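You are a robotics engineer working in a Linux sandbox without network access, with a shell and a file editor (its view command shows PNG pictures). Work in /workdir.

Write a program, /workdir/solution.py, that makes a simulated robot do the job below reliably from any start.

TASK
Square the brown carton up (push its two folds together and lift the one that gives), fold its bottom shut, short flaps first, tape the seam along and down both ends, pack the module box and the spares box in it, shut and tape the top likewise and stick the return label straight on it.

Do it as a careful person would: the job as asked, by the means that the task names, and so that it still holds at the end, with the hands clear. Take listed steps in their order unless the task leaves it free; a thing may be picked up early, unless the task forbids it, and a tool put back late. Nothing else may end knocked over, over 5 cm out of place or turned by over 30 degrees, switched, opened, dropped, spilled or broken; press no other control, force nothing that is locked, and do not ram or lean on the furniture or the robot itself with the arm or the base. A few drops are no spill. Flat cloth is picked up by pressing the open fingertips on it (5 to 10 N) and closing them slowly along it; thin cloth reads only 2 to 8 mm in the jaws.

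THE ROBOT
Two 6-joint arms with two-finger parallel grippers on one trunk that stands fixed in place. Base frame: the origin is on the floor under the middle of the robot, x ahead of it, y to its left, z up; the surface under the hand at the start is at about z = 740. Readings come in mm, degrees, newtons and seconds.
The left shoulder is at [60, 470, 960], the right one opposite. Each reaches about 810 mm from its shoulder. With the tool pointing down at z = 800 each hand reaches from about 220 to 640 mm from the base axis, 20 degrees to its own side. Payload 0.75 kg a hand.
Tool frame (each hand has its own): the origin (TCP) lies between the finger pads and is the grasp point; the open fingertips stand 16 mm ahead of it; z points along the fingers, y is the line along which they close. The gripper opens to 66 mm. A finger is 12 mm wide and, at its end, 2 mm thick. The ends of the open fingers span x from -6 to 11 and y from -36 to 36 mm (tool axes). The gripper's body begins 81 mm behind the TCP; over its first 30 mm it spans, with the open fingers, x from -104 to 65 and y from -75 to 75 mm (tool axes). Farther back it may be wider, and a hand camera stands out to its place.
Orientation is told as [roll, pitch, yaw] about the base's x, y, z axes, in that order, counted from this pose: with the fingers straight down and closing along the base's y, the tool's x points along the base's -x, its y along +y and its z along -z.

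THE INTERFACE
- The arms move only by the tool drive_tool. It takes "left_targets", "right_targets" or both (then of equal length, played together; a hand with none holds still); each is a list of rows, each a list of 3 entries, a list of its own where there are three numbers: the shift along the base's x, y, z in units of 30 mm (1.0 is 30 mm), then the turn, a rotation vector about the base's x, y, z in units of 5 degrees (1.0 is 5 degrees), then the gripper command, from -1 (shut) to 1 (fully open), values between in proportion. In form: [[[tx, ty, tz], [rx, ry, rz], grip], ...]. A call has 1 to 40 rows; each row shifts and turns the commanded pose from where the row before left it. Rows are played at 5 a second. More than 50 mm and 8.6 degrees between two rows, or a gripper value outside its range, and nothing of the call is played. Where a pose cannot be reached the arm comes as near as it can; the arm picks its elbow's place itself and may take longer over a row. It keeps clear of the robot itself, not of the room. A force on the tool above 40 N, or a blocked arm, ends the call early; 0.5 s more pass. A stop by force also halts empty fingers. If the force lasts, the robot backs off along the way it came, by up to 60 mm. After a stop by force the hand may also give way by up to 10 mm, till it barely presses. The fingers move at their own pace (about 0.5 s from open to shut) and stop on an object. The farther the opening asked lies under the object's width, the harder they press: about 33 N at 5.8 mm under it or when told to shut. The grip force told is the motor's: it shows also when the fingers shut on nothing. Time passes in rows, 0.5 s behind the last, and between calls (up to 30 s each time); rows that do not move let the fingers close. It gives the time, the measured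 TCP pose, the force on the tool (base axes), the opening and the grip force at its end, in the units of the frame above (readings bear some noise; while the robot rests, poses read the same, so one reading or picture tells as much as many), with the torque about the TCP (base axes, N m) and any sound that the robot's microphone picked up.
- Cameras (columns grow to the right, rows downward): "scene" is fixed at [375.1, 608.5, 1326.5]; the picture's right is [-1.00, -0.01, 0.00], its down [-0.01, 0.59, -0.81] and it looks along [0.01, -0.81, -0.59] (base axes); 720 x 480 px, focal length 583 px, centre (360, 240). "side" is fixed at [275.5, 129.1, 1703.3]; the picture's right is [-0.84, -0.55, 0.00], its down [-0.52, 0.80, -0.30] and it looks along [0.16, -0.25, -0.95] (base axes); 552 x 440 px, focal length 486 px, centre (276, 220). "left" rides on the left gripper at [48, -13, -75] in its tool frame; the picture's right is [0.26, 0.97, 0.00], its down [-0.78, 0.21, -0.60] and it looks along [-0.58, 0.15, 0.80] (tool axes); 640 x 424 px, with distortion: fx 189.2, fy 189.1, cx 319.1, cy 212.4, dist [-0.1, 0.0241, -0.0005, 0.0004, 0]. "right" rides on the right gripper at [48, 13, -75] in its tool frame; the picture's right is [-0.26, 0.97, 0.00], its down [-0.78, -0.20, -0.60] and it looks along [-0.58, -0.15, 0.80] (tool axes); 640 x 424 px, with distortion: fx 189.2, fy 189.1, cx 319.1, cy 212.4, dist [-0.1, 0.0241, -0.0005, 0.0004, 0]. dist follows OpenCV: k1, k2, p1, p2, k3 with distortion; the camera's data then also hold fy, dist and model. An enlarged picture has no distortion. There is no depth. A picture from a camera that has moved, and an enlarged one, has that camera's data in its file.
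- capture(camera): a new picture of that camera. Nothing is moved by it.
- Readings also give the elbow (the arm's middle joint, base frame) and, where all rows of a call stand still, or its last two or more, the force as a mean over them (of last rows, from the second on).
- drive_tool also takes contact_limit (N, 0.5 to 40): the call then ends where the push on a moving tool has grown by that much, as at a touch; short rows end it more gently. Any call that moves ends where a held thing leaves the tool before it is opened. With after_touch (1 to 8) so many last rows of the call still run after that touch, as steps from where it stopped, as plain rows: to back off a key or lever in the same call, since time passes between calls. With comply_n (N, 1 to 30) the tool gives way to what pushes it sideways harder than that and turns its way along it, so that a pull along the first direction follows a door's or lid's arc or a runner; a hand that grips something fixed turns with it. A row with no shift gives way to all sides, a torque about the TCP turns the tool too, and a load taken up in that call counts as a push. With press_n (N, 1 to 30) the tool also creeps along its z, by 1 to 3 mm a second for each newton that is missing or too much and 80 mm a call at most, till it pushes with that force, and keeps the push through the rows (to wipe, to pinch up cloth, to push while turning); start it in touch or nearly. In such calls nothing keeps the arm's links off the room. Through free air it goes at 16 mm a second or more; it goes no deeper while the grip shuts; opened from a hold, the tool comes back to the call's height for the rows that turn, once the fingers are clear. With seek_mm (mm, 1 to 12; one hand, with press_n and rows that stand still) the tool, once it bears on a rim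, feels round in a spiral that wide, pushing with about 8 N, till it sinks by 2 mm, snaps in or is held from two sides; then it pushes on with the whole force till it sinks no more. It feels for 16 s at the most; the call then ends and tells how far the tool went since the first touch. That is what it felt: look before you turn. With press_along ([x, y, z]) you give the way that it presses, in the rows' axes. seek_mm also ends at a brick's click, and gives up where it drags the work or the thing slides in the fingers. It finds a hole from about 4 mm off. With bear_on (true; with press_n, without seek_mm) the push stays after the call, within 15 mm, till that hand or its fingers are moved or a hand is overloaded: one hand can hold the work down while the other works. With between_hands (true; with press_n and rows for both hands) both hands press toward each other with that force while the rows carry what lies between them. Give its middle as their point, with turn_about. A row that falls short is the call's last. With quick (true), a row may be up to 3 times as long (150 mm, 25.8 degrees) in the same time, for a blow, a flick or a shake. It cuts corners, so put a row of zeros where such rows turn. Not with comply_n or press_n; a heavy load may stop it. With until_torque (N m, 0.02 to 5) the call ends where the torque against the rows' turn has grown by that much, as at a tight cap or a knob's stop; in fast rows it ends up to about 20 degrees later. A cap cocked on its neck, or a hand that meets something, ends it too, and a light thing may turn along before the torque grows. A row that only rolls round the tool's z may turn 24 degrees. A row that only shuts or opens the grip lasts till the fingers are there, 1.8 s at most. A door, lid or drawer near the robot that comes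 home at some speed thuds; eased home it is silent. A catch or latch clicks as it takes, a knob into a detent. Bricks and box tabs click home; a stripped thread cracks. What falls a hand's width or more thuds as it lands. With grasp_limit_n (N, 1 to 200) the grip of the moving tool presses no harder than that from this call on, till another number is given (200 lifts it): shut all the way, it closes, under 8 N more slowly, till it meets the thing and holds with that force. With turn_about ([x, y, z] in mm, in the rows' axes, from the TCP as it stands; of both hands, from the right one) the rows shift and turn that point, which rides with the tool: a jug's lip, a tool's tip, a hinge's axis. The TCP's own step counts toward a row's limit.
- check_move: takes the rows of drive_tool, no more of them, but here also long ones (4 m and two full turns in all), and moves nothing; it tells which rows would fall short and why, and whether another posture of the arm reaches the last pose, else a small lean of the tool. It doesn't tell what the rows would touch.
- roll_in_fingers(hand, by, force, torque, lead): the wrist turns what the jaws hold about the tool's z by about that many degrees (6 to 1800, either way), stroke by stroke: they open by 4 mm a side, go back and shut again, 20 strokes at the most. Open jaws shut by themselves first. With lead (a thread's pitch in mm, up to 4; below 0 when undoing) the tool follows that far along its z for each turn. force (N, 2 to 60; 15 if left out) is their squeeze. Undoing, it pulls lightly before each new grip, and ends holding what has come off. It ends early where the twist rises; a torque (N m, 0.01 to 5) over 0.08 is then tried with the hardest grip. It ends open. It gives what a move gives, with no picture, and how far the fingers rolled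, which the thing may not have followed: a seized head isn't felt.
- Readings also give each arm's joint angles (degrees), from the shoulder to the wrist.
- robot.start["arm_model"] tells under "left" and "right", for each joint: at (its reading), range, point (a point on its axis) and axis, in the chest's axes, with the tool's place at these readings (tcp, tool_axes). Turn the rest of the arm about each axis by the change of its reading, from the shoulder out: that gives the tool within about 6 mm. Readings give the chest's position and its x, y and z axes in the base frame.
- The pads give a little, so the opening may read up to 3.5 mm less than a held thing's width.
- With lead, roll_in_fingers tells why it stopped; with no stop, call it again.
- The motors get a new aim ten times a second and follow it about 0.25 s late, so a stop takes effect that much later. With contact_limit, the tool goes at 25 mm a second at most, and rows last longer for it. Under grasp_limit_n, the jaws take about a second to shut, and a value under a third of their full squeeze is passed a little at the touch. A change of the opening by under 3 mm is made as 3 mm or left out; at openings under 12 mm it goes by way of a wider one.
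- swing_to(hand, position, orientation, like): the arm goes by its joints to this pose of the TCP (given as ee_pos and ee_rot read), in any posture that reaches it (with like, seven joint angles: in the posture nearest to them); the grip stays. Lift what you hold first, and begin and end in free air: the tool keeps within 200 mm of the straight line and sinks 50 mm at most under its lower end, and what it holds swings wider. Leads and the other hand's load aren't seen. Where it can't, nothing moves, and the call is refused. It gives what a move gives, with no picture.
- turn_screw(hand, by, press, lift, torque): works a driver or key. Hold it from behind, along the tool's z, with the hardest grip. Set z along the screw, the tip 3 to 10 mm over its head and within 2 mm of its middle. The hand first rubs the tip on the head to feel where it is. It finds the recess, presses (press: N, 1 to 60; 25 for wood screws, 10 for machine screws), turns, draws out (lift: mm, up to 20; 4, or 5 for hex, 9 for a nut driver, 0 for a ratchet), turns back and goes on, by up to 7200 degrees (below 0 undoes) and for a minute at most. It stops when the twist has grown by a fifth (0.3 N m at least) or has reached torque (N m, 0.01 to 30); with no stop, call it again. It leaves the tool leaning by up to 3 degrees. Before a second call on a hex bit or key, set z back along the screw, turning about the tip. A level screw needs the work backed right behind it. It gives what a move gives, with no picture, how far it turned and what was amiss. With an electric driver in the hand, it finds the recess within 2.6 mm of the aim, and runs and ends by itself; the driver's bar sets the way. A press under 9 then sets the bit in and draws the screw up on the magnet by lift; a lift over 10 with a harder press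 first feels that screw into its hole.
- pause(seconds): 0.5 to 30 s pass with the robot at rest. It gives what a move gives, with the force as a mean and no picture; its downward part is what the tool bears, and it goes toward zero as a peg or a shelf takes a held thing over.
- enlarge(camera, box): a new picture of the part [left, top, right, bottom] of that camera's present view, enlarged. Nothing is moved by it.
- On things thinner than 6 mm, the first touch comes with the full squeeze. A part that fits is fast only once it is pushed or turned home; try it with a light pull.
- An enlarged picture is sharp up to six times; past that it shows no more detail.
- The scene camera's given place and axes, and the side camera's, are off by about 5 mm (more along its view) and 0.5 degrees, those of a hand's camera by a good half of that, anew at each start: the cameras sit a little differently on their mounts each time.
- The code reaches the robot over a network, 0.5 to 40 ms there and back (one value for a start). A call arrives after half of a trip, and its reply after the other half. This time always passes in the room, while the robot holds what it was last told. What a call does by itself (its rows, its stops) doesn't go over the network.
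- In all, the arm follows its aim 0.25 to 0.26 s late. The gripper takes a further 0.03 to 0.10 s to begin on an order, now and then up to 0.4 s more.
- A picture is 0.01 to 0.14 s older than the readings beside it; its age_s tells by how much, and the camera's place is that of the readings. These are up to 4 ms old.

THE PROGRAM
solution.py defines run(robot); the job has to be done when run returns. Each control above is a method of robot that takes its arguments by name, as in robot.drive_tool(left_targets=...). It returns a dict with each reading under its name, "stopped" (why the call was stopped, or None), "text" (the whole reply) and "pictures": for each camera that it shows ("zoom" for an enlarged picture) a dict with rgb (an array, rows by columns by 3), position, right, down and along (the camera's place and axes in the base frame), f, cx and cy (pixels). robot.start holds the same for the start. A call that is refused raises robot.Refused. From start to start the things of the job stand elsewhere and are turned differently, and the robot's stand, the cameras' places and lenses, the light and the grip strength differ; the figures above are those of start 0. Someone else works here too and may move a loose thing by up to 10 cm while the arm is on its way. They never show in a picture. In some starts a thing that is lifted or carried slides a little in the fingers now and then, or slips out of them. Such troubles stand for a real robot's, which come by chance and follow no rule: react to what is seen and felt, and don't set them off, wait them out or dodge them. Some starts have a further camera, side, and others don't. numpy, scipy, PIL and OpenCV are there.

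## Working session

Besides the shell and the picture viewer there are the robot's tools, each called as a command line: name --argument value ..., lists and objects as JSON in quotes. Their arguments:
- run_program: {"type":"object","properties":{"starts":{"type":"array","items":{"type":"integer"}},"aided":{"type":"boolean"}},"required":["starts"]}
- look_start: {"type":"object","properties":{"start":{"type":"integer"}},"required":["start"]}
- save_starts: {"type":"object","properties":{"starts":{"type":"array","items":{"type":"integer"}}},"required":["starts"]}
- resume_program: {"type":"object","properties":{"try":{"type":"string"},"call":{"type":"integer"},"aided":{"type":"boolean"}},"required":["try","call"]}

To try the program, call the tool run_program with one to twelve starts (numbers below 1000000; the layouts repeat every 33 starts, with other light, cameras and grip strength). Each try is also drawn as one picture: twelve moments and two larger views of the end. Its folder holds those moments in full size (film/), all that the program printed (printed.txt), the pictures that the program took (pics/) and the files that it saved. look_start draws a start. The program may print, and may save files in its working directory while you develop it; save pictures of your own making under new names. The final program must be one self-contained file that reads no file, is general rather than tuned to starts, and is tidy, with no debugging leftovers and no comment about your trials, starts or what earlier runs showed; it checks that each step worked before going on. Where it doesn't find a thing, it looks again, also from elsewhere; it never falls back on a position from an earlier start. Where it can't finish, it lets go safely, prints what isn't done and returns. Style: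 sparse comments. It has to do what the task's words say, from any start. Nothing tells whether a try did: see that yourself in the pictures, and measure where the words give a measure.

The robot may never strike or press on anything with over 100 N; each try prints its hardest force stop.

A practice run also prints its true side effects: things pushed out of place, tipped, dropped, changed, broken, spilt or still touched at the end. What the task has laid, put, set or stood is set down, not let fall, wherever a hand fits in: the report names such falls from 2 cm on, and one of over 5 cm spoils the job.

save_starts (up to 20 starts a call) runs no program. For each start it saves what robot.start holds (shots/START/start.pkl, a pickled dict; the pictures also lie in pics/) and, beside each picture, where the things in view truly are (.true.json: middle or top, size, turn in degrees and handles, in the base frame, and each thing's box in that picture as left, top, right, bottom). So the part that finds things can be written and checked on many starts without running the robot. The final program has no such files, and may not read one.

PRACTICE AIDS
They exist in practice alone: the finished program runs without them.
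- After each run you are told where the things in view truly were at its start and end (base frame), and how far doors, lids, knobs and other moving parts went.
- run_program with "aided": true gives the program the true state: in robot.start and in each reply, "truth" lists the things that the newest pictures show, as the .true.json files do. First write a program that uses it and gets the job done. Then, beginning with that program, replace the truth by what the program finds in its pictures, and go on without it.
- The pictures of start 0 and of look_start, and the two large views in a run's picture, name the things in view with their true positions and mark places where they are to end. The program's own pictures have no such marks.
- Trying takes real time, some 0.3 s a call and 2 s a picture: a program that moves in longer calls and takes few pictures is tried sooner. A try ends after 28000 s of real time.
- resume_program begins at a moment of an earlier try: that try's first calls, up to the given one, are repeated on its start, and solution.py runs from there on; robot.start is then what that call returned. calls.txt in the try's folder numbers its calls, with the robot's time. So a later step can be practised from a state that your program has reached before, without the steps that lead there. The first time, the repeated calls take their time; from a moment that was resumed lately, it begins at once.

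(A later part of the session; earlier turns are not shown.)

View /workdir/runs/165_start282/pics/000_scene.png

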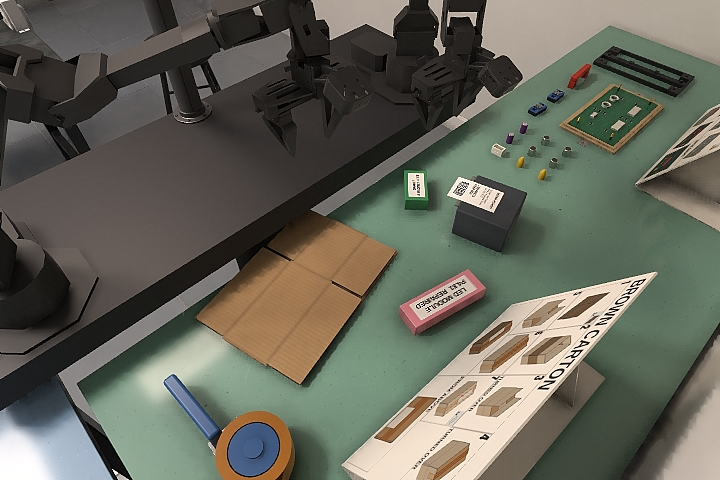

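```bash
cd /workdir; cat src/base.py src/view.py; cat src/arm.py
```

```text
"""Erects, packs, tapes and labels a carton with two arms. Lengths are in mm, angles in degrees, forces in N."""
from contextlib import suppress

import cv2
import numpy as np
from scipy.spatial import cKDTree
from scipy.spatial.transform import Rotation

A = np.array
EX, EY, EZ = np.eye(3)
HANDS = ('left', 'right')
BENCH = 740.0
DOWN = np.diag([-1.0, 1.0, -1.0])
TIP = A([0, 0, 16.0])


class Trouble(Exception):
    """A step did not work."""


# ---------------------------------------------------------------- geometry

def other(h): return HANDS[h == 'left']
def sd(a): return np.sin(np.radians(a))
def cd(a): return np.cos(np.radians(a))
def norm(v): return np.linalg.norm(v, axis=-1)
def unit(v): return A(v, float) / norm(v)
def wrap(a, period=360.0): return (a + period / 2) % period - period / 2
def rv(v): return Rotation.from_rotvec(np.radians(v)).as_matrix()
def vr(R): return np.degrees(Rotation.from_matrix(R).as_rotvec())
def rx(a): return A([[1, 0, 0], [0, cd(a), -sd(a)], [0, sd(a), cd(a)]])
def ry(a): return A([[cd(a), 0, sd(a)], [0, 1, 0], [-sd(a), 0, cd(a)]])
def rz(a): return A([[cd(a), -sd(a), 0], [sd(a), cd(a), 0], [0, 0, 1]])
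def axes(z, y): return np.column_stack([np.cross(y, z), y, z])


def tf(p=(0, 0, 0), R=None):
    T = np.eye(4)
    T[:3, 3] = p
    if R is not None:
        T[:3, :3] = R
    return T


def inv(T): return tf(-T[:3, :3].T @ T[:3, 3], T[:3, :3].T)
def at(T, p): return np.asarray(p, float) @ T[:3, :3].T + T[:3, 3]
def up(T, z): return tf([0, 0, z]) @ T
def back(T, d): return T @ tf([0, 0, -d])
def tip(T): return at(T, TIP)
def nudge(T, x): return T @ tf(x[:3], rv(x[3:6]))
def place(x, z=BENCH): return tf([x[0], x[1], z], rz(x[2]))
def yaw_of(T): return np.degrees(np.arctan2(T[1, 0], T[0, 0]))
def turn_between(T0, T1): return vr(T1[:3, :3] @ T0[:3, :3].T)


def blend(T0, T1, s):
    return tf(T0[:3, 3] + s * (T1[:3, 3] - T0[:3, 3]), rv(s * turn_between(T0, T1)) @ T0[:3, :3])


def tool(p, head, tilt=0.0, roll=0.0):
    """Fingertips at p, leaning by `tilt` so that they point toward `head`; `roll` turns about the fingers."""
    R = rz(head) @ ry(-tilt) @ rz(roll) @ DOWN
    return tf(A(p, float) - 16 * R[:, 2], R)


def eye(p, dist, head, tilt, roll=0.0):
    """The tool pose whose camera sees p clear of the fingers, from that distance and direction."""
    R = rz(head) @ ry(-tilt) @ rz(roll) @ DOWN
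    S = R @ ry(10)
    return tf(A(p, float) - dist * R[:, 2] - S @ [48, 0, -75], S)


# ---------------------------------------------------------------- kinematics

SHOULDER = {'left': A([60.0, 470, 960]), 'right': A([60.0, -470, 960])}
TRUNK = A([171.0, 829])  # x and z of its upper front edge
PILLAR = A([120.0, 912])  # radius and top of what bears each shoulder
HULL = A([[x, s * y, z, r] for s in (-1, 1) for x, y, z, r in (  # balls that enclose a hand
    (0, 30, -9, 22), (-2, 32, -44, 37), (21, 52, -49, 15), (-1, 52, -89, 33), (56, 10, -83, 14),
    (-92, 11, -114, 25), (-47, 0, -123, 37), (3, 0, -152, 43), (0, 0, -200, 30))], float)
SIGN = {'left': -1, 'right': 1}
UPPER, FORE, HAND, BEND = np.hypot(300, 60), 300.0, 200.0, np.degrees(np.arctan2(60, 300))
LIMITS = A([[-175, -104, 2, -175, -105, -175], [175, 70, 178, 175, 126, 175]], float)
STIFF = np.radians([77, 265, 227, 45, 55, 20])
FRICTION = A([0.13, 0.65, 0.4, 0.18, 0.13, 0.17])


def chain(h, q):
    """The tool's pose, and a point and the direction of each joint's axis."""
    s = SIGN[h]
    R0 = rz(s * q[0])
    elbow = SHOULDER[h] + R0 @ ry(q[1]) @ [60, 0, 300]
    R2 = R0 @ ry(q[1] + q[2])
    w = elbow + FORE * R2[:, 2]
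    R3 = R2 @ rz(s * q[3])
    R = R3 @ ry(q[4]) @ rz(s * q[5])
    return (tf(w + HAND * R[:, 2], R), A([SHOULDER[h], SHOULDER[h], elbow, w, w, w]),
            A([s * EZ, R0[:, 1], R0[:, 1], s * R2[:, 2], R3[:, 1], s * R[:, 2]]))


def fk(h, q): return chain(h, q)[0]
def foot(h, error): return nudge(tf(SHOULDER[h]), error[6:12]) @ tf(-SHOULDER[h])


def ik(h, T, flip=False):
    s = SIGN[h]
    w = T[:3, 3] - HAND * T[:3, 2] - SHOULDER[h]
    d = norm(w)
    if not 100 < d < UPPER + FORE - 0.5:
        return None
    head, slope = np.degrees(np.arctan2([w[1], np.hypot(w[0], w[1])], [w[0], w[2]]))
    a, b = np.degrees(np.arccos([(UPPER**2 + d**2 - FORE**2) / (2 * UPPER * d),
                                 (UPPER**2 + FORE**2 - d**2) / (2 * UPPER * FORE)]))
    M = (rz(head) @ ry(slope - a + 180 - b)).T @ T[:3, :3]
    q4, q5, q6 = np.degrees(np.arctan2([M[1, 2], np.hypot(M[0, 2], M[1, 2]), M[2, 1]], [M[0, 2], M[2, 2], -M[2, 0]]))
    if flip:
        q4, q5, q6 = wrap(q4 + 180), -q5, wrap(q6 + 180)
    return A([s * head, slope - a - BEND, 180 - b + BEND, s * q4, q5, s * q6])


def follow(h, T, q0):
    """The joint angles for T that lie nearest to q0."""
    q = ik(h, T)
    if q is None:
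        return None
    both = q, q * [1, 1, 1, 1, -1, 1] + [0, 0, 0, 180, 0, 180]
    return min((q0 + wrap(c - q0) for c in both), key=lambda c: np.abs(c - q0).sum())


def dense(way, step=30.0, turn=8.0):
    out = way[:1]
    for T0, T1 in zip(way, way[1:]):
        n = int(max(norm(T1[:3, 3] - T0[:3, 3]) / step, norm(turn_between(T0, T1)) / turn)) + 1
        out += [blend(T0, T1, (i + 1) / n) for i in range(n - 1)] + [T1]
    return out


def ease(h, way, flips=(False, True)):
    """How many degrees the joints have to spare along these poses, and whether the wrist is flipped for that."""
    way, best = dense(way), (-99.0, False)
    P = A([at(T, HULL[:, :3]) for T in way])
    beyond = P[..., ::2] - TRUNK, np.dstack([norm((P - SHOULDER[h])[..., :2]), P[..., 2]]) - PILLAR
    off_body = (np.minimum(norm(A(beyond).clip(0)), norm(P - SHOULDER[h]) - 85) - HULL[:, 3]).min()
    for flip in flips:
        Q = [ik(h, way[0], flip)]
        for T in way:
            if Q[-1] is not None:
                Q.append(follow(h, T, Q[-1]))
        if Q[-1] is None:
            break
        Q = A(Q)
        spare = min((Q - LIMITS[0]).min(), (LIMITS[1] - Q).min(), Q[:, 2].min() - BEND - 5,
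                    45 - np.abs(np.diff(Q, axis=0)).max(), 2 * np.abs(Q[:, 4]).min() - 8, off_body)
        best = max(best, (float(spare), flip))
        if spare > 10:
            break
    return best


def swing(h, q0, q1, floor, outline):
    """Joint angles from q0 to q1: the wrist goes round the shoulder, with the hand's outline above floor(points)."""
    wrists = [at(fk(h, q), [0, 0, -HAND]) - SHOULDER[h] for q in (q0, q1)]
    w0, w1 = (A([norm(w[:2]), w[2]]) for w in wrists)
    n = int(max(np.abs(q1 - q0).max() / 4, norm(w1 - w0) / 25)) + 1

    def angles(s, more):
        w = w0 + s * (w1 - w0) + more
        w *= min(1, (UPPER + FORE - 1) / norm(w))
        q = q0 + s * (q1 - q0)
        q[1:3] = ik(h, tf(SHOULDER[h] + [w[0], 0, w[1] + HAND]))[1:3]
        return q

    def lack(q):
        P = at(fk(h, q), outline)
        return np.maximum([150 - norm((P - SHOULDER[h])[:, :2]).min(), (floor(P) - P[:, 2]).max()], 0)

    def rise(s, more):
        return [angles(s, more * k) for k in np.arange(0, 1, 25 / max(norm(more), 25))]

    S, more = np.linspace(0, 1, n + 1), np.zeros((n + 1, 2))
    for _ in range(3):
        more += [lack(angles(s, m)) for s, m in zip(S, more)]
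    more = (more - 25 * np.abs(np.arange(n + 1) - np.arange(n + 1)[:, None])[..., None]).max(1)
    return A(rise(0, more[0]) + [angles(s, m) for s, m in zip(S, more)] + rise(1, more[-1])[::-1])


def lead(h, q, push, point, load):
    """How far the soft joints must be aimed ahead to bear the arm, a load and a push at a point of the tool."""
    T, P, ax = chain(h, q)

    def torque(p, force, n=6):
        return (ax * np.cross(p - P, force)).sum(1) * (np.arange(6) < n) / 1000

    return (torque(P[2], 5.5 * EZ, 2) + torque(P[3], 7 * EZ, 3) + torque(at(T, point), push)
            + torque(at(T, load[1]), load[0] * EZ)) / STIFF


# ---------------------------------------------------------------- pictures

HUES = {'card': (0.23, 0.33), 'bench': (-0.25, 0.13), 'green': (-0.62, 0.40), 'tape': (0.42, 0.78),
        'pink': (0.42, -0.06), 'blue': (-0.45, -0.36), 'pale': (-0.17, -0.15), 'grey': (0.0, 0.02)}
COLOURS = [*HUES, 'dark', 'white']


def colours(*names): return A([c in names for c in COLOURS], np.float32)


def chroma(rgb):
    x = np.log(rgb + 4.0)
    return x[..., :2] - x[..., 1:]


def sample(image, uv):
    uv = uv.astype(np.float32)
    parts = [cv2.remap(image[..., i:i + 4], uv, None, cv2.INTER_LINEAR) for i in range(0, image.shape[2], 4)]
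    return np.dstack(parts)


class Camera:
    """`error` holds what is amiss in the joints that carry the camera, in the arm's foot and in the mount."""

    def __init__(self, name):
        self.name, self.error, self.gain = name, np.zeros(18), np.ones(3, np.float32)
        self.sigma = A([1, 0.7, 1, 3, 2.5, 4, 4, 2.5, 2.5, 0.25, 0.25, 0, 2, 2, 4, 0.3, 0.3, 0.3] if name in HANDS else
                       [0] * 12 + [3, 3, 7, 0.4, 0.4, 0.4])

    def balance(self, pictures):
        """Set the colours and the brightness by the bench."""
        rgb = np.concatenate([cv2.blur(p, (5, 5))[::4, ::4].reshape(-1, 3) for p in pictures]).astype(np.float32)
        rgb = rgb[rgb[:, 1] > 45]
        hue = HUES['bench']
        for reach in (0.2, 0.15, 0.1, 0.07):
            near = norm(chroma(rgb) - hue) < reach
            if near.sum() < 200:
                return
            hue = np.median(chroma(rgb[near]), axis=0)
        red, blue = np.exp((HUES['bench'] - hue) * [1, -1])
        self.gain = A([red, 1, blue], np.float32) * 115 / np.median(rgb[near, 1]).astype(np.float32)


class View:
    """A picture, and where it was taken from."""

    def __init__(self, picture, camera, q=None, read=np.eye(4)):
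        self.camera, self.q, self.rgb, self.sorted = camera, q, picture['rgb'], None
        self.f, self.c = A([picture['f'], picture.get('fy', picture['f'])]), A([picture['cx'], picture['cy']])
        self.dist = A(picture.get('dist', np.zeros(5)), float)
        R = Rotation.from_matrix(np.column_stack([picture[k] for k in ('right', 'down', 'along')])).as_matrix()
        self.mount = inv(read) @ tf(picture['position'], R)

    def hand(self, error=None):
        error = self.camera.error if error is None else error
        return np.eye(4) if self.q is None else foot(self.camera.name, error) @ fk(self.camera.name, self.q + error[:6])

    def pose(self, error=None):
        error = self.camera.error if error is None else error
        return self.hand(error) @ nudge(self.mount, error[12:])

    def project(self, X, T=None):
        T = self.pose() if T is None else T
        d = (np.asarray(X, float) - T[:3, 3]) @ T[:3, :3]
        x = d[..., :2] / np.maximum(d[..., 2:], 1e-3)
        k1, k2, p1, p2, k3 = self.dist
        r2, a, b = np.minimum((x**2).sum(-1, keepdims=True), 9.0), x[..., :1], x[..., 1:]
        skew = np.concatenate([2 * p1 * a * b + p2 * (r2 + 2 * a * a), p1 * (r2 + 2 * b * b) + 2 * p2 * a * b], -1)
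        return (x * (1 + r2 * (k1 + r2 * (k2 + r2 * k3))) + skew * (r2 < 9)) * self.f + self.c

    def image(self):
        """For each pixel, its share in each of COLOURS, and then its red, green and blue."""
        if self.sorted is None:
            rgb = cv2.GaussianBlur(self.rgb * self.camera.gain, (0, 0), 0.6)
            top, hue = rgb.max(-1, keepdims=True), chroma(rgb)
            fade = np.clip(top / (top + 12) / 0.89, 0.3, 1)
            d = np.dstack([((hue - fade * A(c, np.float32))**2).sum(-1) for c in HUES.values()])
            p = np.exp((d.min(-1, keepdims=True) - d) / 0.01)
            black = np.clip((46 - top) / 12, 0, 1)
            p = (1 - black) * p / p.sum(-1, keepdims=True) + black * np.eye(len(HUES))[-1]
            dark, white = np.clip((85 - top) / 20, 0, 1), np.clip((top - 120) / 25, 0, 1)
            pale, grey = p[..., -2:-1], p[..., -1:]
            self.sorted = np.dstack([p[..., :-2], pale * (1 - dark), grey * (1 - dark - white), (pale + grey) * dark,
                                     grey * white, rgb]).astype(np.float32)
        return self.sorted

    def shows(self, X):
        """The colours seen at a grid of points."""
        return sample(self.image()[..., :-3], np.clip(self.project(X), -9, 9999))

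# ---------------------------------------------------------------- moving the arms

HOME = {h: tool([400, -330 * SIGN[h], 990], 0) for h in HANDS}


class Arm:
    """One arm. `goal` is where the tool should truly be, `aim` is what the motors were told for that."""

    def __init__(self, side, reply):
        self.side, self.reply = side, reply
        self.camera, self.offset, self.foot = Camera(side), np.zeros(6), np.eye(4)
        self.bias, self.trim, self.way = np.zeros(6), np.zeros(6), np.zeros(6)
        self.push, self.point, self.load = np.zeros(3), TIP, (0, np.zeros(3))
        self.grip, self.adrift, self.outline = 1.0, False, OUTLINE
        self.q = self.joints()
        self.goal = self.pose()
        self.aim = tf(self.goal[:3, 3] + [1, 0, 7.5], DOWN)

    def read(self):
        R = Rotation.from_euler('xyz', self.reply[self.side + '_ee_rot'], degrees=True).as_matrix()
        return tf(self.reply[self.side + '_ee_pos'], R @ DOWN)

    def joints(self):
        rough = np.delete(A(self.reply[self.side + '_joint angles'], float), 2)
        q = follow(self.side, self.read(), rough)
        return q if q is not None and np.abs(q - rough).max() < 0.5 else rough

    def reach(self, q): return self.foot @ fk(self.side, q)
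    def pose(self): return self.reach(self.joints() + self.offset)
    def width(self): return self.reply[self.side + '_gripper_width']
    def force(self): return self.reply[self.side + '_contact_force']
    def gripping(self): return self.width() > 33 * (1 + self.grip) + 1
    def miss(self): return tip(self.pose()) - tip(self.goal)

    def bear(self, weight=0.0, points=np.zeros((0, 3))):
        """Allow for a held thing, given by points in the tool's frame."""
        self.load, self.outline = (weight, points.sum(0) / max(len(points), 1)), np.vstack([OUTLINE, points])

    def angles(self, T, near=None):
        q = follow(self.side, inv(self.foot) @ T, self.q if near is None else near)
        if q is None:
            raise Trouble(f'the {self.side} arm does not reach that far')
        return q

    def calibrate(self):
        self.q = self.q + self.camera.error[:6] - self.offset
        self.offset, self.foot = self.camera.error[:6].copy(), foot(self.side, self.camera.error)
        self.goal = self.reach(self.q)

    def aim_for(self, q):
        ahead = lead(self.side, q, self.push, self.point, self.load) + FRICTION * self.way + self.bias + self.trim
        return fk(self.side, q - self.offset + ahead)

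    def vet(self, way):
        q = self.q
        for T in way:
            q, last = self.angles(T, q), q
            if min((q - LIMITS[0]).min(), (LIMITS[1] - q).min()) < 0 or np.abs(q - last).max() > 45:
                raise Trouble(f'the {self.side} arm is at the end of a joint')

    def advance(self, T, push):
        q = self.angles(T)
        self.way = np.clip(self.way + (q - self.q) / 0.2, -1, 1)
        self.q, self.goal, self.push = q, T, push
        return self.aim_for(q)

    def relax(self):
        """Take the place where the tool is for its goal."""
        self.q = self.joints() + self.offset
        self.goal, self.push, self.way, self.trim = self.pose(), np.zeros(3), np.zeros(6), np.zeros(6)

    def restart(self):
        """Carry on from where a stopped call has left the arm."""
        self.relax()
        self.aim, self.adrift = self.aim_for(self.q), True

    def correct(self, gain):
        """Learn from the miss at rest in free air; returns what is left of it, joint by joint."""
        e = self.angles(self.goal) - self.angles(self.pose())
        if self.adrift:
            self.aim, self.adrift = fk(self.side, self.angles(self.foot @ self.aim) - e), False
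            return 0 * e
        if abs(self.q[4]) > 20:
            self.bias += gain * np.clip(e, -1, 1)
        return e


class Arms:
    def __init__(self, robot):
        self.robot, self.scene, self.heard = robot, Camera('scene'), ''
        self.arm = {h: Arm(h, robot.start) for h in HANDS}
        self.left, self.right = self.arm['left'], self.arm['right']

    def call(self, name, **args):
        try:
            reply = getattr(self.robot, name)(**args)
        except self.robot.Refused as why:
            raise Trouble(f'{name} was refused: {why}')
        if 'left_ee_pos' in reply:
            self.left.reply = self.right.reply = reply
        self.heard += str(reply.get('heard') or '')
        return reply

    def go(self, left=None, right=None, gl=None, gr=None, fl=None, fr=None, step=30.0, turn=6.0, rows=1, hold=0, **more):
        """Move through the poses given for each hand, with grips gl, gr, while the pushes change to fl, fr."""
        ways, pushes = {}, {}
        for arm, way, grip, push in zip((self.left, self.right), (left, right), (gl, gr), (fl, fr)):
            if way is not None or grip is not None or push is not None:
                ways[arm] = [arm.goal] + (way if isinstance(way, list) else [arm.goal if way is None else way])
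                pushes[arm] = arm.push, arm.push if push is None else A(push, float)
                arm.grip = arm.grip if grip is None else grip
        poses = []
        for i in range(max(map(len, ways.values())) - 1):
            legs = {arm: (way[min(i, len(way) - 1)], way[min(i + 1, len(way) - 1)]) for arm, way in ways.items()}
            n = max(max(rows, norm(b[:3, 3] - a[:3, 3]) / step, norm(turn_between(a, b)) / turn) for a, b in legs.values())
            n = int(np.ceil(n - 1e-6))
            poses += [{arm: blend(a, b, (j + 1) / n) for arm, (a, b) in legs.items()} for j in range(n)]
        steps = [{arm: (T, pushes[arm][0] + (pushes[arm][1] - pushes[arm][0]) * (i + 1) / len(poses))
                  for arm, T in row.items()} for i, row in enumerate(poses)]
        for arm in ways:
            arm.vet([row[arm] for row in poses])
        played = [r for row in steps + steps[-1:] * hold for r in self.rows(row)]
        for i in range(0, len(played), 40):
            targets = {arm.side + '_targets': [row[arm] for row in played[i:i + 40]] for arm in ways}
            self.check(self.call('drive_tool', **targets, **more), ways)

    @staticmethod
    def rows(row):
        """A stretched arm goes slowly, as the drag in its joints reads as a great force."""
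        moves, n = {}, 1
        for arm, (T, push) in row.items():
            q, aim = arm.q, arm.advance(T, push)
            d, r = aim[:3, 3] - arm.aim[:3, 3], turn_between(arm.aim, aim)
            haste = np.abs(arm.q - q)[:3].max() / np.interp(q[2], [50, 85], [1.5, 6])
            moves[arm], arm.aim, n = (d, r), aim, max(n, int(max(norm(d) / 49, norm(r) / 8.4, haste)) + 1)
        return [{arm: [(d / 30 / n).tolist(), (r / 5 / n).tolist(), float(arm.grip)] for arm, (d, r) in moves.items()}] * n

    def check(self, reply, arms):
        if reply['stopped']:
            self.left.restart()
            self.right.restart()
            raise Trouble(reply['stopped'])
        if 'out of reach' in reply['text']:
            far = max(norm(arm.miss()) for arm in arms) > 12
            for arm in arms:
                arm.restart()
            if far:
                raise Trouble('an arm fell short of its goal')
        for arm in arms:
            arm.q = follow(arm.side, inv(arm.foot) @ arm.goal, arm.joints() + arm.offset)

    def move(self, h, way=None, grip=None, push=None, **more):
        self.go(**{h: way, 'g' + h[0]: grip, 'f' + h[0]: push}, **more)

    def hop(self, arm, q):
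        """A short move by the joints, for where the wrist passes its singular posture."""
        arm.way = np.zeros(6)
        T = arm.aim_for(q)
        angles = Rotation.from_matrix(T[:3, :3] @ DOWN).as_euler('xyz', degrees=True)
        reply = self.call('swing_to', hand=arm.side, position=T[:3, 3].tolist(), orientation=angles.tolist(),
                          like=np.insert(q - arm.offset, 2, 0).tolist())
        arm.aim, arm.goal, arm.q = T, arm.reach(q), q
        self.check(reply, [arm])

    def route(self, h, way, floor):
        """Joint angles over all things, or above `floor`, to the start of the way, in the wrist posture that suits all of it.
        A floor of 0 is for a short step, in which the posture stays."""
        arm = self.arm[h]
        way = [inv(arm.foot) @ T for T in way]
        spare, flip = ease(h, way, [arm.q[4] < 0]) if floor == 0 else ease(h, way)
        if spare < -2:
            raise Trouble(f'the {h} arm cannot get there')
        return swing(h, arm.q, ik(h, way[0], flip), self.room().floor if floor is None else lambda P: floor, arm.outline)

    def apart(self, **paths):
        """The gap between what the arms sweep on these routes; an arm without one stands still."""
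        return gap(*(arm_cloud(h, [*paths[h][::2], paths[h][-1]] if h in paths else [arm.q], arm.outline) for h, arm in self.arm.items()))

    def enter(self, floor=None, **ways):
        """Go to the start of each hand's way: together, one after the other, or with one hand making way first."""
        paths = {h: self.route(h, way, floor) for h, way in ways.items()}
        if len(paths) > 1 and self.apart(**paths) < 40:
            ends = {h: Q[-1:] for h, Q in paths.items()}
            gaps = {h: min(self.apart(**{h: paths[h]}), self.apart(**{**paths, h: ends[h]})) for h in HANDS}
            h = max(HANDS, key=gaps.get)
            if gaps[h] < min(35, self.apart() - 5, self.apart(**ends) - 5):
                home = {h: self.route(h, [HOME[h]], None) for h in HANDS}
                h = max(HANDS, key=lambda h: self.apart(**{h: home[h]}))
                self.travel({h: home[h]})
                h, floor = other(h), None
            for h in (h, other(h)):
                self.travel({h: self.route(h, ways[h], floor)})
        else:
            self.travel(paths)

    def travel(self, paths):
        rest = {}
        for h, Q in paths.items():
            arm = self.arm[h]
            arm.trim, arm.push = np.zeros(6), np.zeros(3)
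            if Q[0, 4] * Q[-1, 4] < 0 or np.abs(Q[:, 4]).min() < 4:
                near = np.flatnonzero(np.abs(Q[:, 4]) < 10)
                i, j = near[0], min(near[-1] + 1, len(Q) - 1)
                if i:
                    self.move(h, [arm.reach(q) for q in Q[:i]])
                self.hop(arm, Q[j])
                Q = Q[j:]
            rest[h] = [arm.reach(q) for q in Q]
        self.go(**rest, hold=1)
        for h in paths:
            self.arm[h].correct(0.15)

    def settle(self, *hands, within=1.2):
        """Trim the aim till the hands rest on their goals."""
        for _ in range(3):
            off = [arm for arm in map(self.arm.get, hands)
                   if max(norm(arm.miss()), norm(turn_between(arm.goal, arm.pose()))) > within]
            if not off:
                return
            for arm in off:
                e = np.clip(arm.correct(0), -3, 3)
                turning = np.abs(e) > 0.12
                arm.trim += e * np.where(turning & (e * arm.way < 0), 0.5, 1)
                arm.way = np.where(turning, np.sign(e), arm.way)
            self.go(**{arm.side: arm.goal for arm in off}, hold=1)

    def feel(self, h):
        """Lower the fingertips till they bear on something; returns their height there."""
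        arm = self.arm[h]
        free, friction = arm.miss()[2], arm.force()[2]
        for _ in range(12 if free < 10 else 0):
            self.move(h, up(arm.goal, -1.5), hold=1)
            lag, push = arm.miss()[2] - free, arm.force()[2] - friction
            if lag > 3 or push > 10 or lag > 1.6 and push > 3:
                return tip(arm.pose())[2]
        raise Trouble(f'the {h} hand does not find the bench')

    def listen(self):
        """The sounds since the last time of listening."""
        heard, self.heard = self.heard, ''
        return heard

    def look(self, h):
        picture, arm = self.call('capture', camera=h)['pictures'][h], self.arm.get(h)
        return View(picture, arm.camera, arm.joints(), arm.read()) if arm else View(picture, self.scene)
```

```bash
cd /workdir; ls -la --time-style=full-iso runs/165_start282 runs/165_start282/pics | tail -45; ls -ld --time-style=full-iso runs/165*; cat runs/165_start282/pics/003_left.json
```

```text
runs/165_start282/pics:
total 7660
drwxr-xr-x 2 agent agent   4096 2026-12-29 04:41:36.629183044 +0000 .
drwxr-xr-x 4 agent agent   4096 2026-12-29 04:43:29.432969914 +0000 ..
-rw-r--r-- 1 agent agent    272 1970-01-01 00:00:00.000000000 +0000 000_left.json
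-rw-r--r-- 1 agent agent 335874 1970-01-01 00:00:00.000000000 +0000 000_left.png
-rw-r--r-- 1 agent agent    274 1970-01-01 00:00:00.000000000 +0000 000_right.json
-rw-r--r-- 1 agent agent 388577 1970-01-01 00:00:00.000000000 +0000 000_right.png
-rw-r--r-- 1 agent agent    192 1970-01-01 00:00:00.000000000 +0000 000_scene.json
-rw-r--r-- 1 agent agent 494098 1970-01-01 00:00:00.000000000 +0000 000_scene.png
-rw-r--r-- 1 agent agent    198 1970-01-01 00:00:00.000000000 +0000 000_side.json
-rw-r--r-- 1 agent agent 407868 1970-01-01 00:00:00.000000000 +0000 000_side.png
-rw-r--r-- 1 agent agent    272 1970-01-01 00:00:00.000000000 +0000 003_left.json
-rw-r--r-- 1 agent agent 337870 1970-01-01 00:00:00.000000000 +0000 003_left.png
-rw-r--r-- 1 agent agent    271 1970-01-01 00:00:00.000000000 +0000 004_right.json
-rw-r--r-- 1 agent agent 383406 1970-01-01 00:00:00.000000000 +0000 004_right.png
-rw-r--r-- 1 agent agent    272 1970-01-01 00:00:00.000000000 +0000 007_left.json
-rw-r--r-- 1 agent agent 348257 1970-01-01 00:00:00.000000000 +0000 007_left.png
-rw-r--r-- 1 agent agent    275 1970-01-01 00:00:00.000000000 +0000 008_right.json
-rw-r--r-- 1 agent agent 388513 1970-01-01 00:00:00.000000000 +0000 008_right.png
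-rw-r--r-- 1 agent agent    193 1970-01-01 00:00:00.000000000 +0000 009_scene.json
-rw-r--r-- 1 agent agent 499373 1970-01-01 00:00:00.000000000 +0000 009_scene.png
-rw-r--r-- 1 agent agent    270 1970-01-01 00:00:00.000000000 +0000 013_left.json
-rw-r--r-- 1 agent agent 340852 1970-01-01 00:00:00.000000000 +0000 013_left.png
-rw-r--r-- 1 agent agent    271 1970-01-01 00:00:00.000000000 +0000 014_right.json
-rw-r--r-- 1 agent agent 378779 1970-01-01 00:00:00.000000000 +0000 014_right.png
-rw-r--r-- 1 agent agent    273 1970-01-01 00:00:00.000000000 +0000 017_left.json
-rw-r--r-- 1 agent agent 354954 1970-01-01 00:00:00.000000000 +0000 017_left.png
-rw-r--r-- 1 agent agent    274 1970-01-01 00:00:00.000000000 +0000 018_right.json
-rw-r--r-- 1 agent agent 383413 1970-01-01 00:00:00.000000000 +0000 018_right.png
-rw-r--r-- 1 agent agent    193 1970-01-01 00:00:00.000000000 +0000 019_scene.json
-rw-r--r-- 1 agent agent 495212 1970-01-01 00:00:00.000000000 +0000 019_scene.png
-rw-r--r-- 1 agent agent    272 1970-01-01 00:00:00.000000000 +0000 022_left.json
-rw-r--r-- 1 agent agent 352922 1970-01-01 00:00:00.000000000 +0000 022_left.png
-rw-r--r-- 1 agent agent    273 1970-01-01 00:00:00.000000000 +0000 023_right.json
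-rw-r--r-- 1 agent agent 379745 1970-01-01 00:00:00.000000000 +0000 023_right.png
-rw-r--r-- 1 agent agent    274 1970-01-01 00:00:00.000000000 +0000 027_left.json
-rw-r--r-- 1 agent agent 358744 1970-01-01 00:00:00.000000000 +0000 027_left.png
-rw-r--r-- 1 agent agent    277 1970-01-01 00:00:00.000000000 +0000 028_right.json
-rw-r--r-- 1 agent agent 378288 1970-01-01 00:00:00.000000000 +0000 028_right.png
-rw-r--r-- 1 agent agent    271 1970-01-01 00:00:00.000000000 +0000 033_left.json
-rw-r--r-- 1 agent agent 339732 1970-01-01 00:00:00.000000000 +0000 033_left.png
-rw-r--r-- 1 agent agent    272 1970-01-01 00:00:00.000000000 +0000 034_right.json
-rw-r--r-- 1 agent agent 372285 1970-01-01 00:00:00.000000000 +0000 034_right.png
drwxr-xr-x 4 agent agent 4096 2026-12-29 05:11:21.833031039 +0000 runs/165_start269
drwxr-xr-x 4 agent agent 4096 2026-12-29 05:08:08.505023973 +0000 runs/165_start271
drwxr-xr-x 4 agent agent 4096 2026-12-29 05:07:28.513022512 +0000 runs/165_start272
drwxr-xr-x 4 agent agent 4096 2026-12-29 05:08:30.929024793 +0000 runs/165_start273
drwxr-xr-x 4 agent agent 4096 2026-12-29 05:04:42.849016457 +0000 runs/165_start274
drwxr-xr-x 4 agent agent 4096 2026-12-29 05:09:52.017027757 +0000 runs/165_start276
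drwxr-xr-x 4 agent agent 4096 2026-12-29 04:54:30.684994083 +0000 runs/165_start277
drwxr-xr-x 4 agent agent 4096 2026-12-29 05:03:51.761014590 +0000 runs/165_start278
drwxr-xr-x 4 agent agent 4096 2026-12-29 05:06:56.625021346 +0000 runs/165_start280
drwxr-xr-x 4 agent agent 4096 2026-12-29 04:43:29.432969914 +0000 runs/165_start282
drwxr-xr-x 4 agent agent 4096 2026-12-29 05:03:32.017013868 +0000 runs/165_start295
drwxr-xr-x 4 agent agent 4096 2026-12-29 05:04:00.929014925 +0000 runs/165_start303
{"position": [330.4, 219.0, 1132.4], "right": [-0.0791, 0.9968, -0.0011], "down": [0.7996, 0.0641, 0.5971], "along": [0.5954, 0.0463, -0.8021], "f": 189.2, "cx": 319.1, "cy": 212.4, "fy": 189.1, "dist": [-0.1, 0.0241, -0.0005, 0.0004, 0], "model": "radial", "age_s": 0.13}
```

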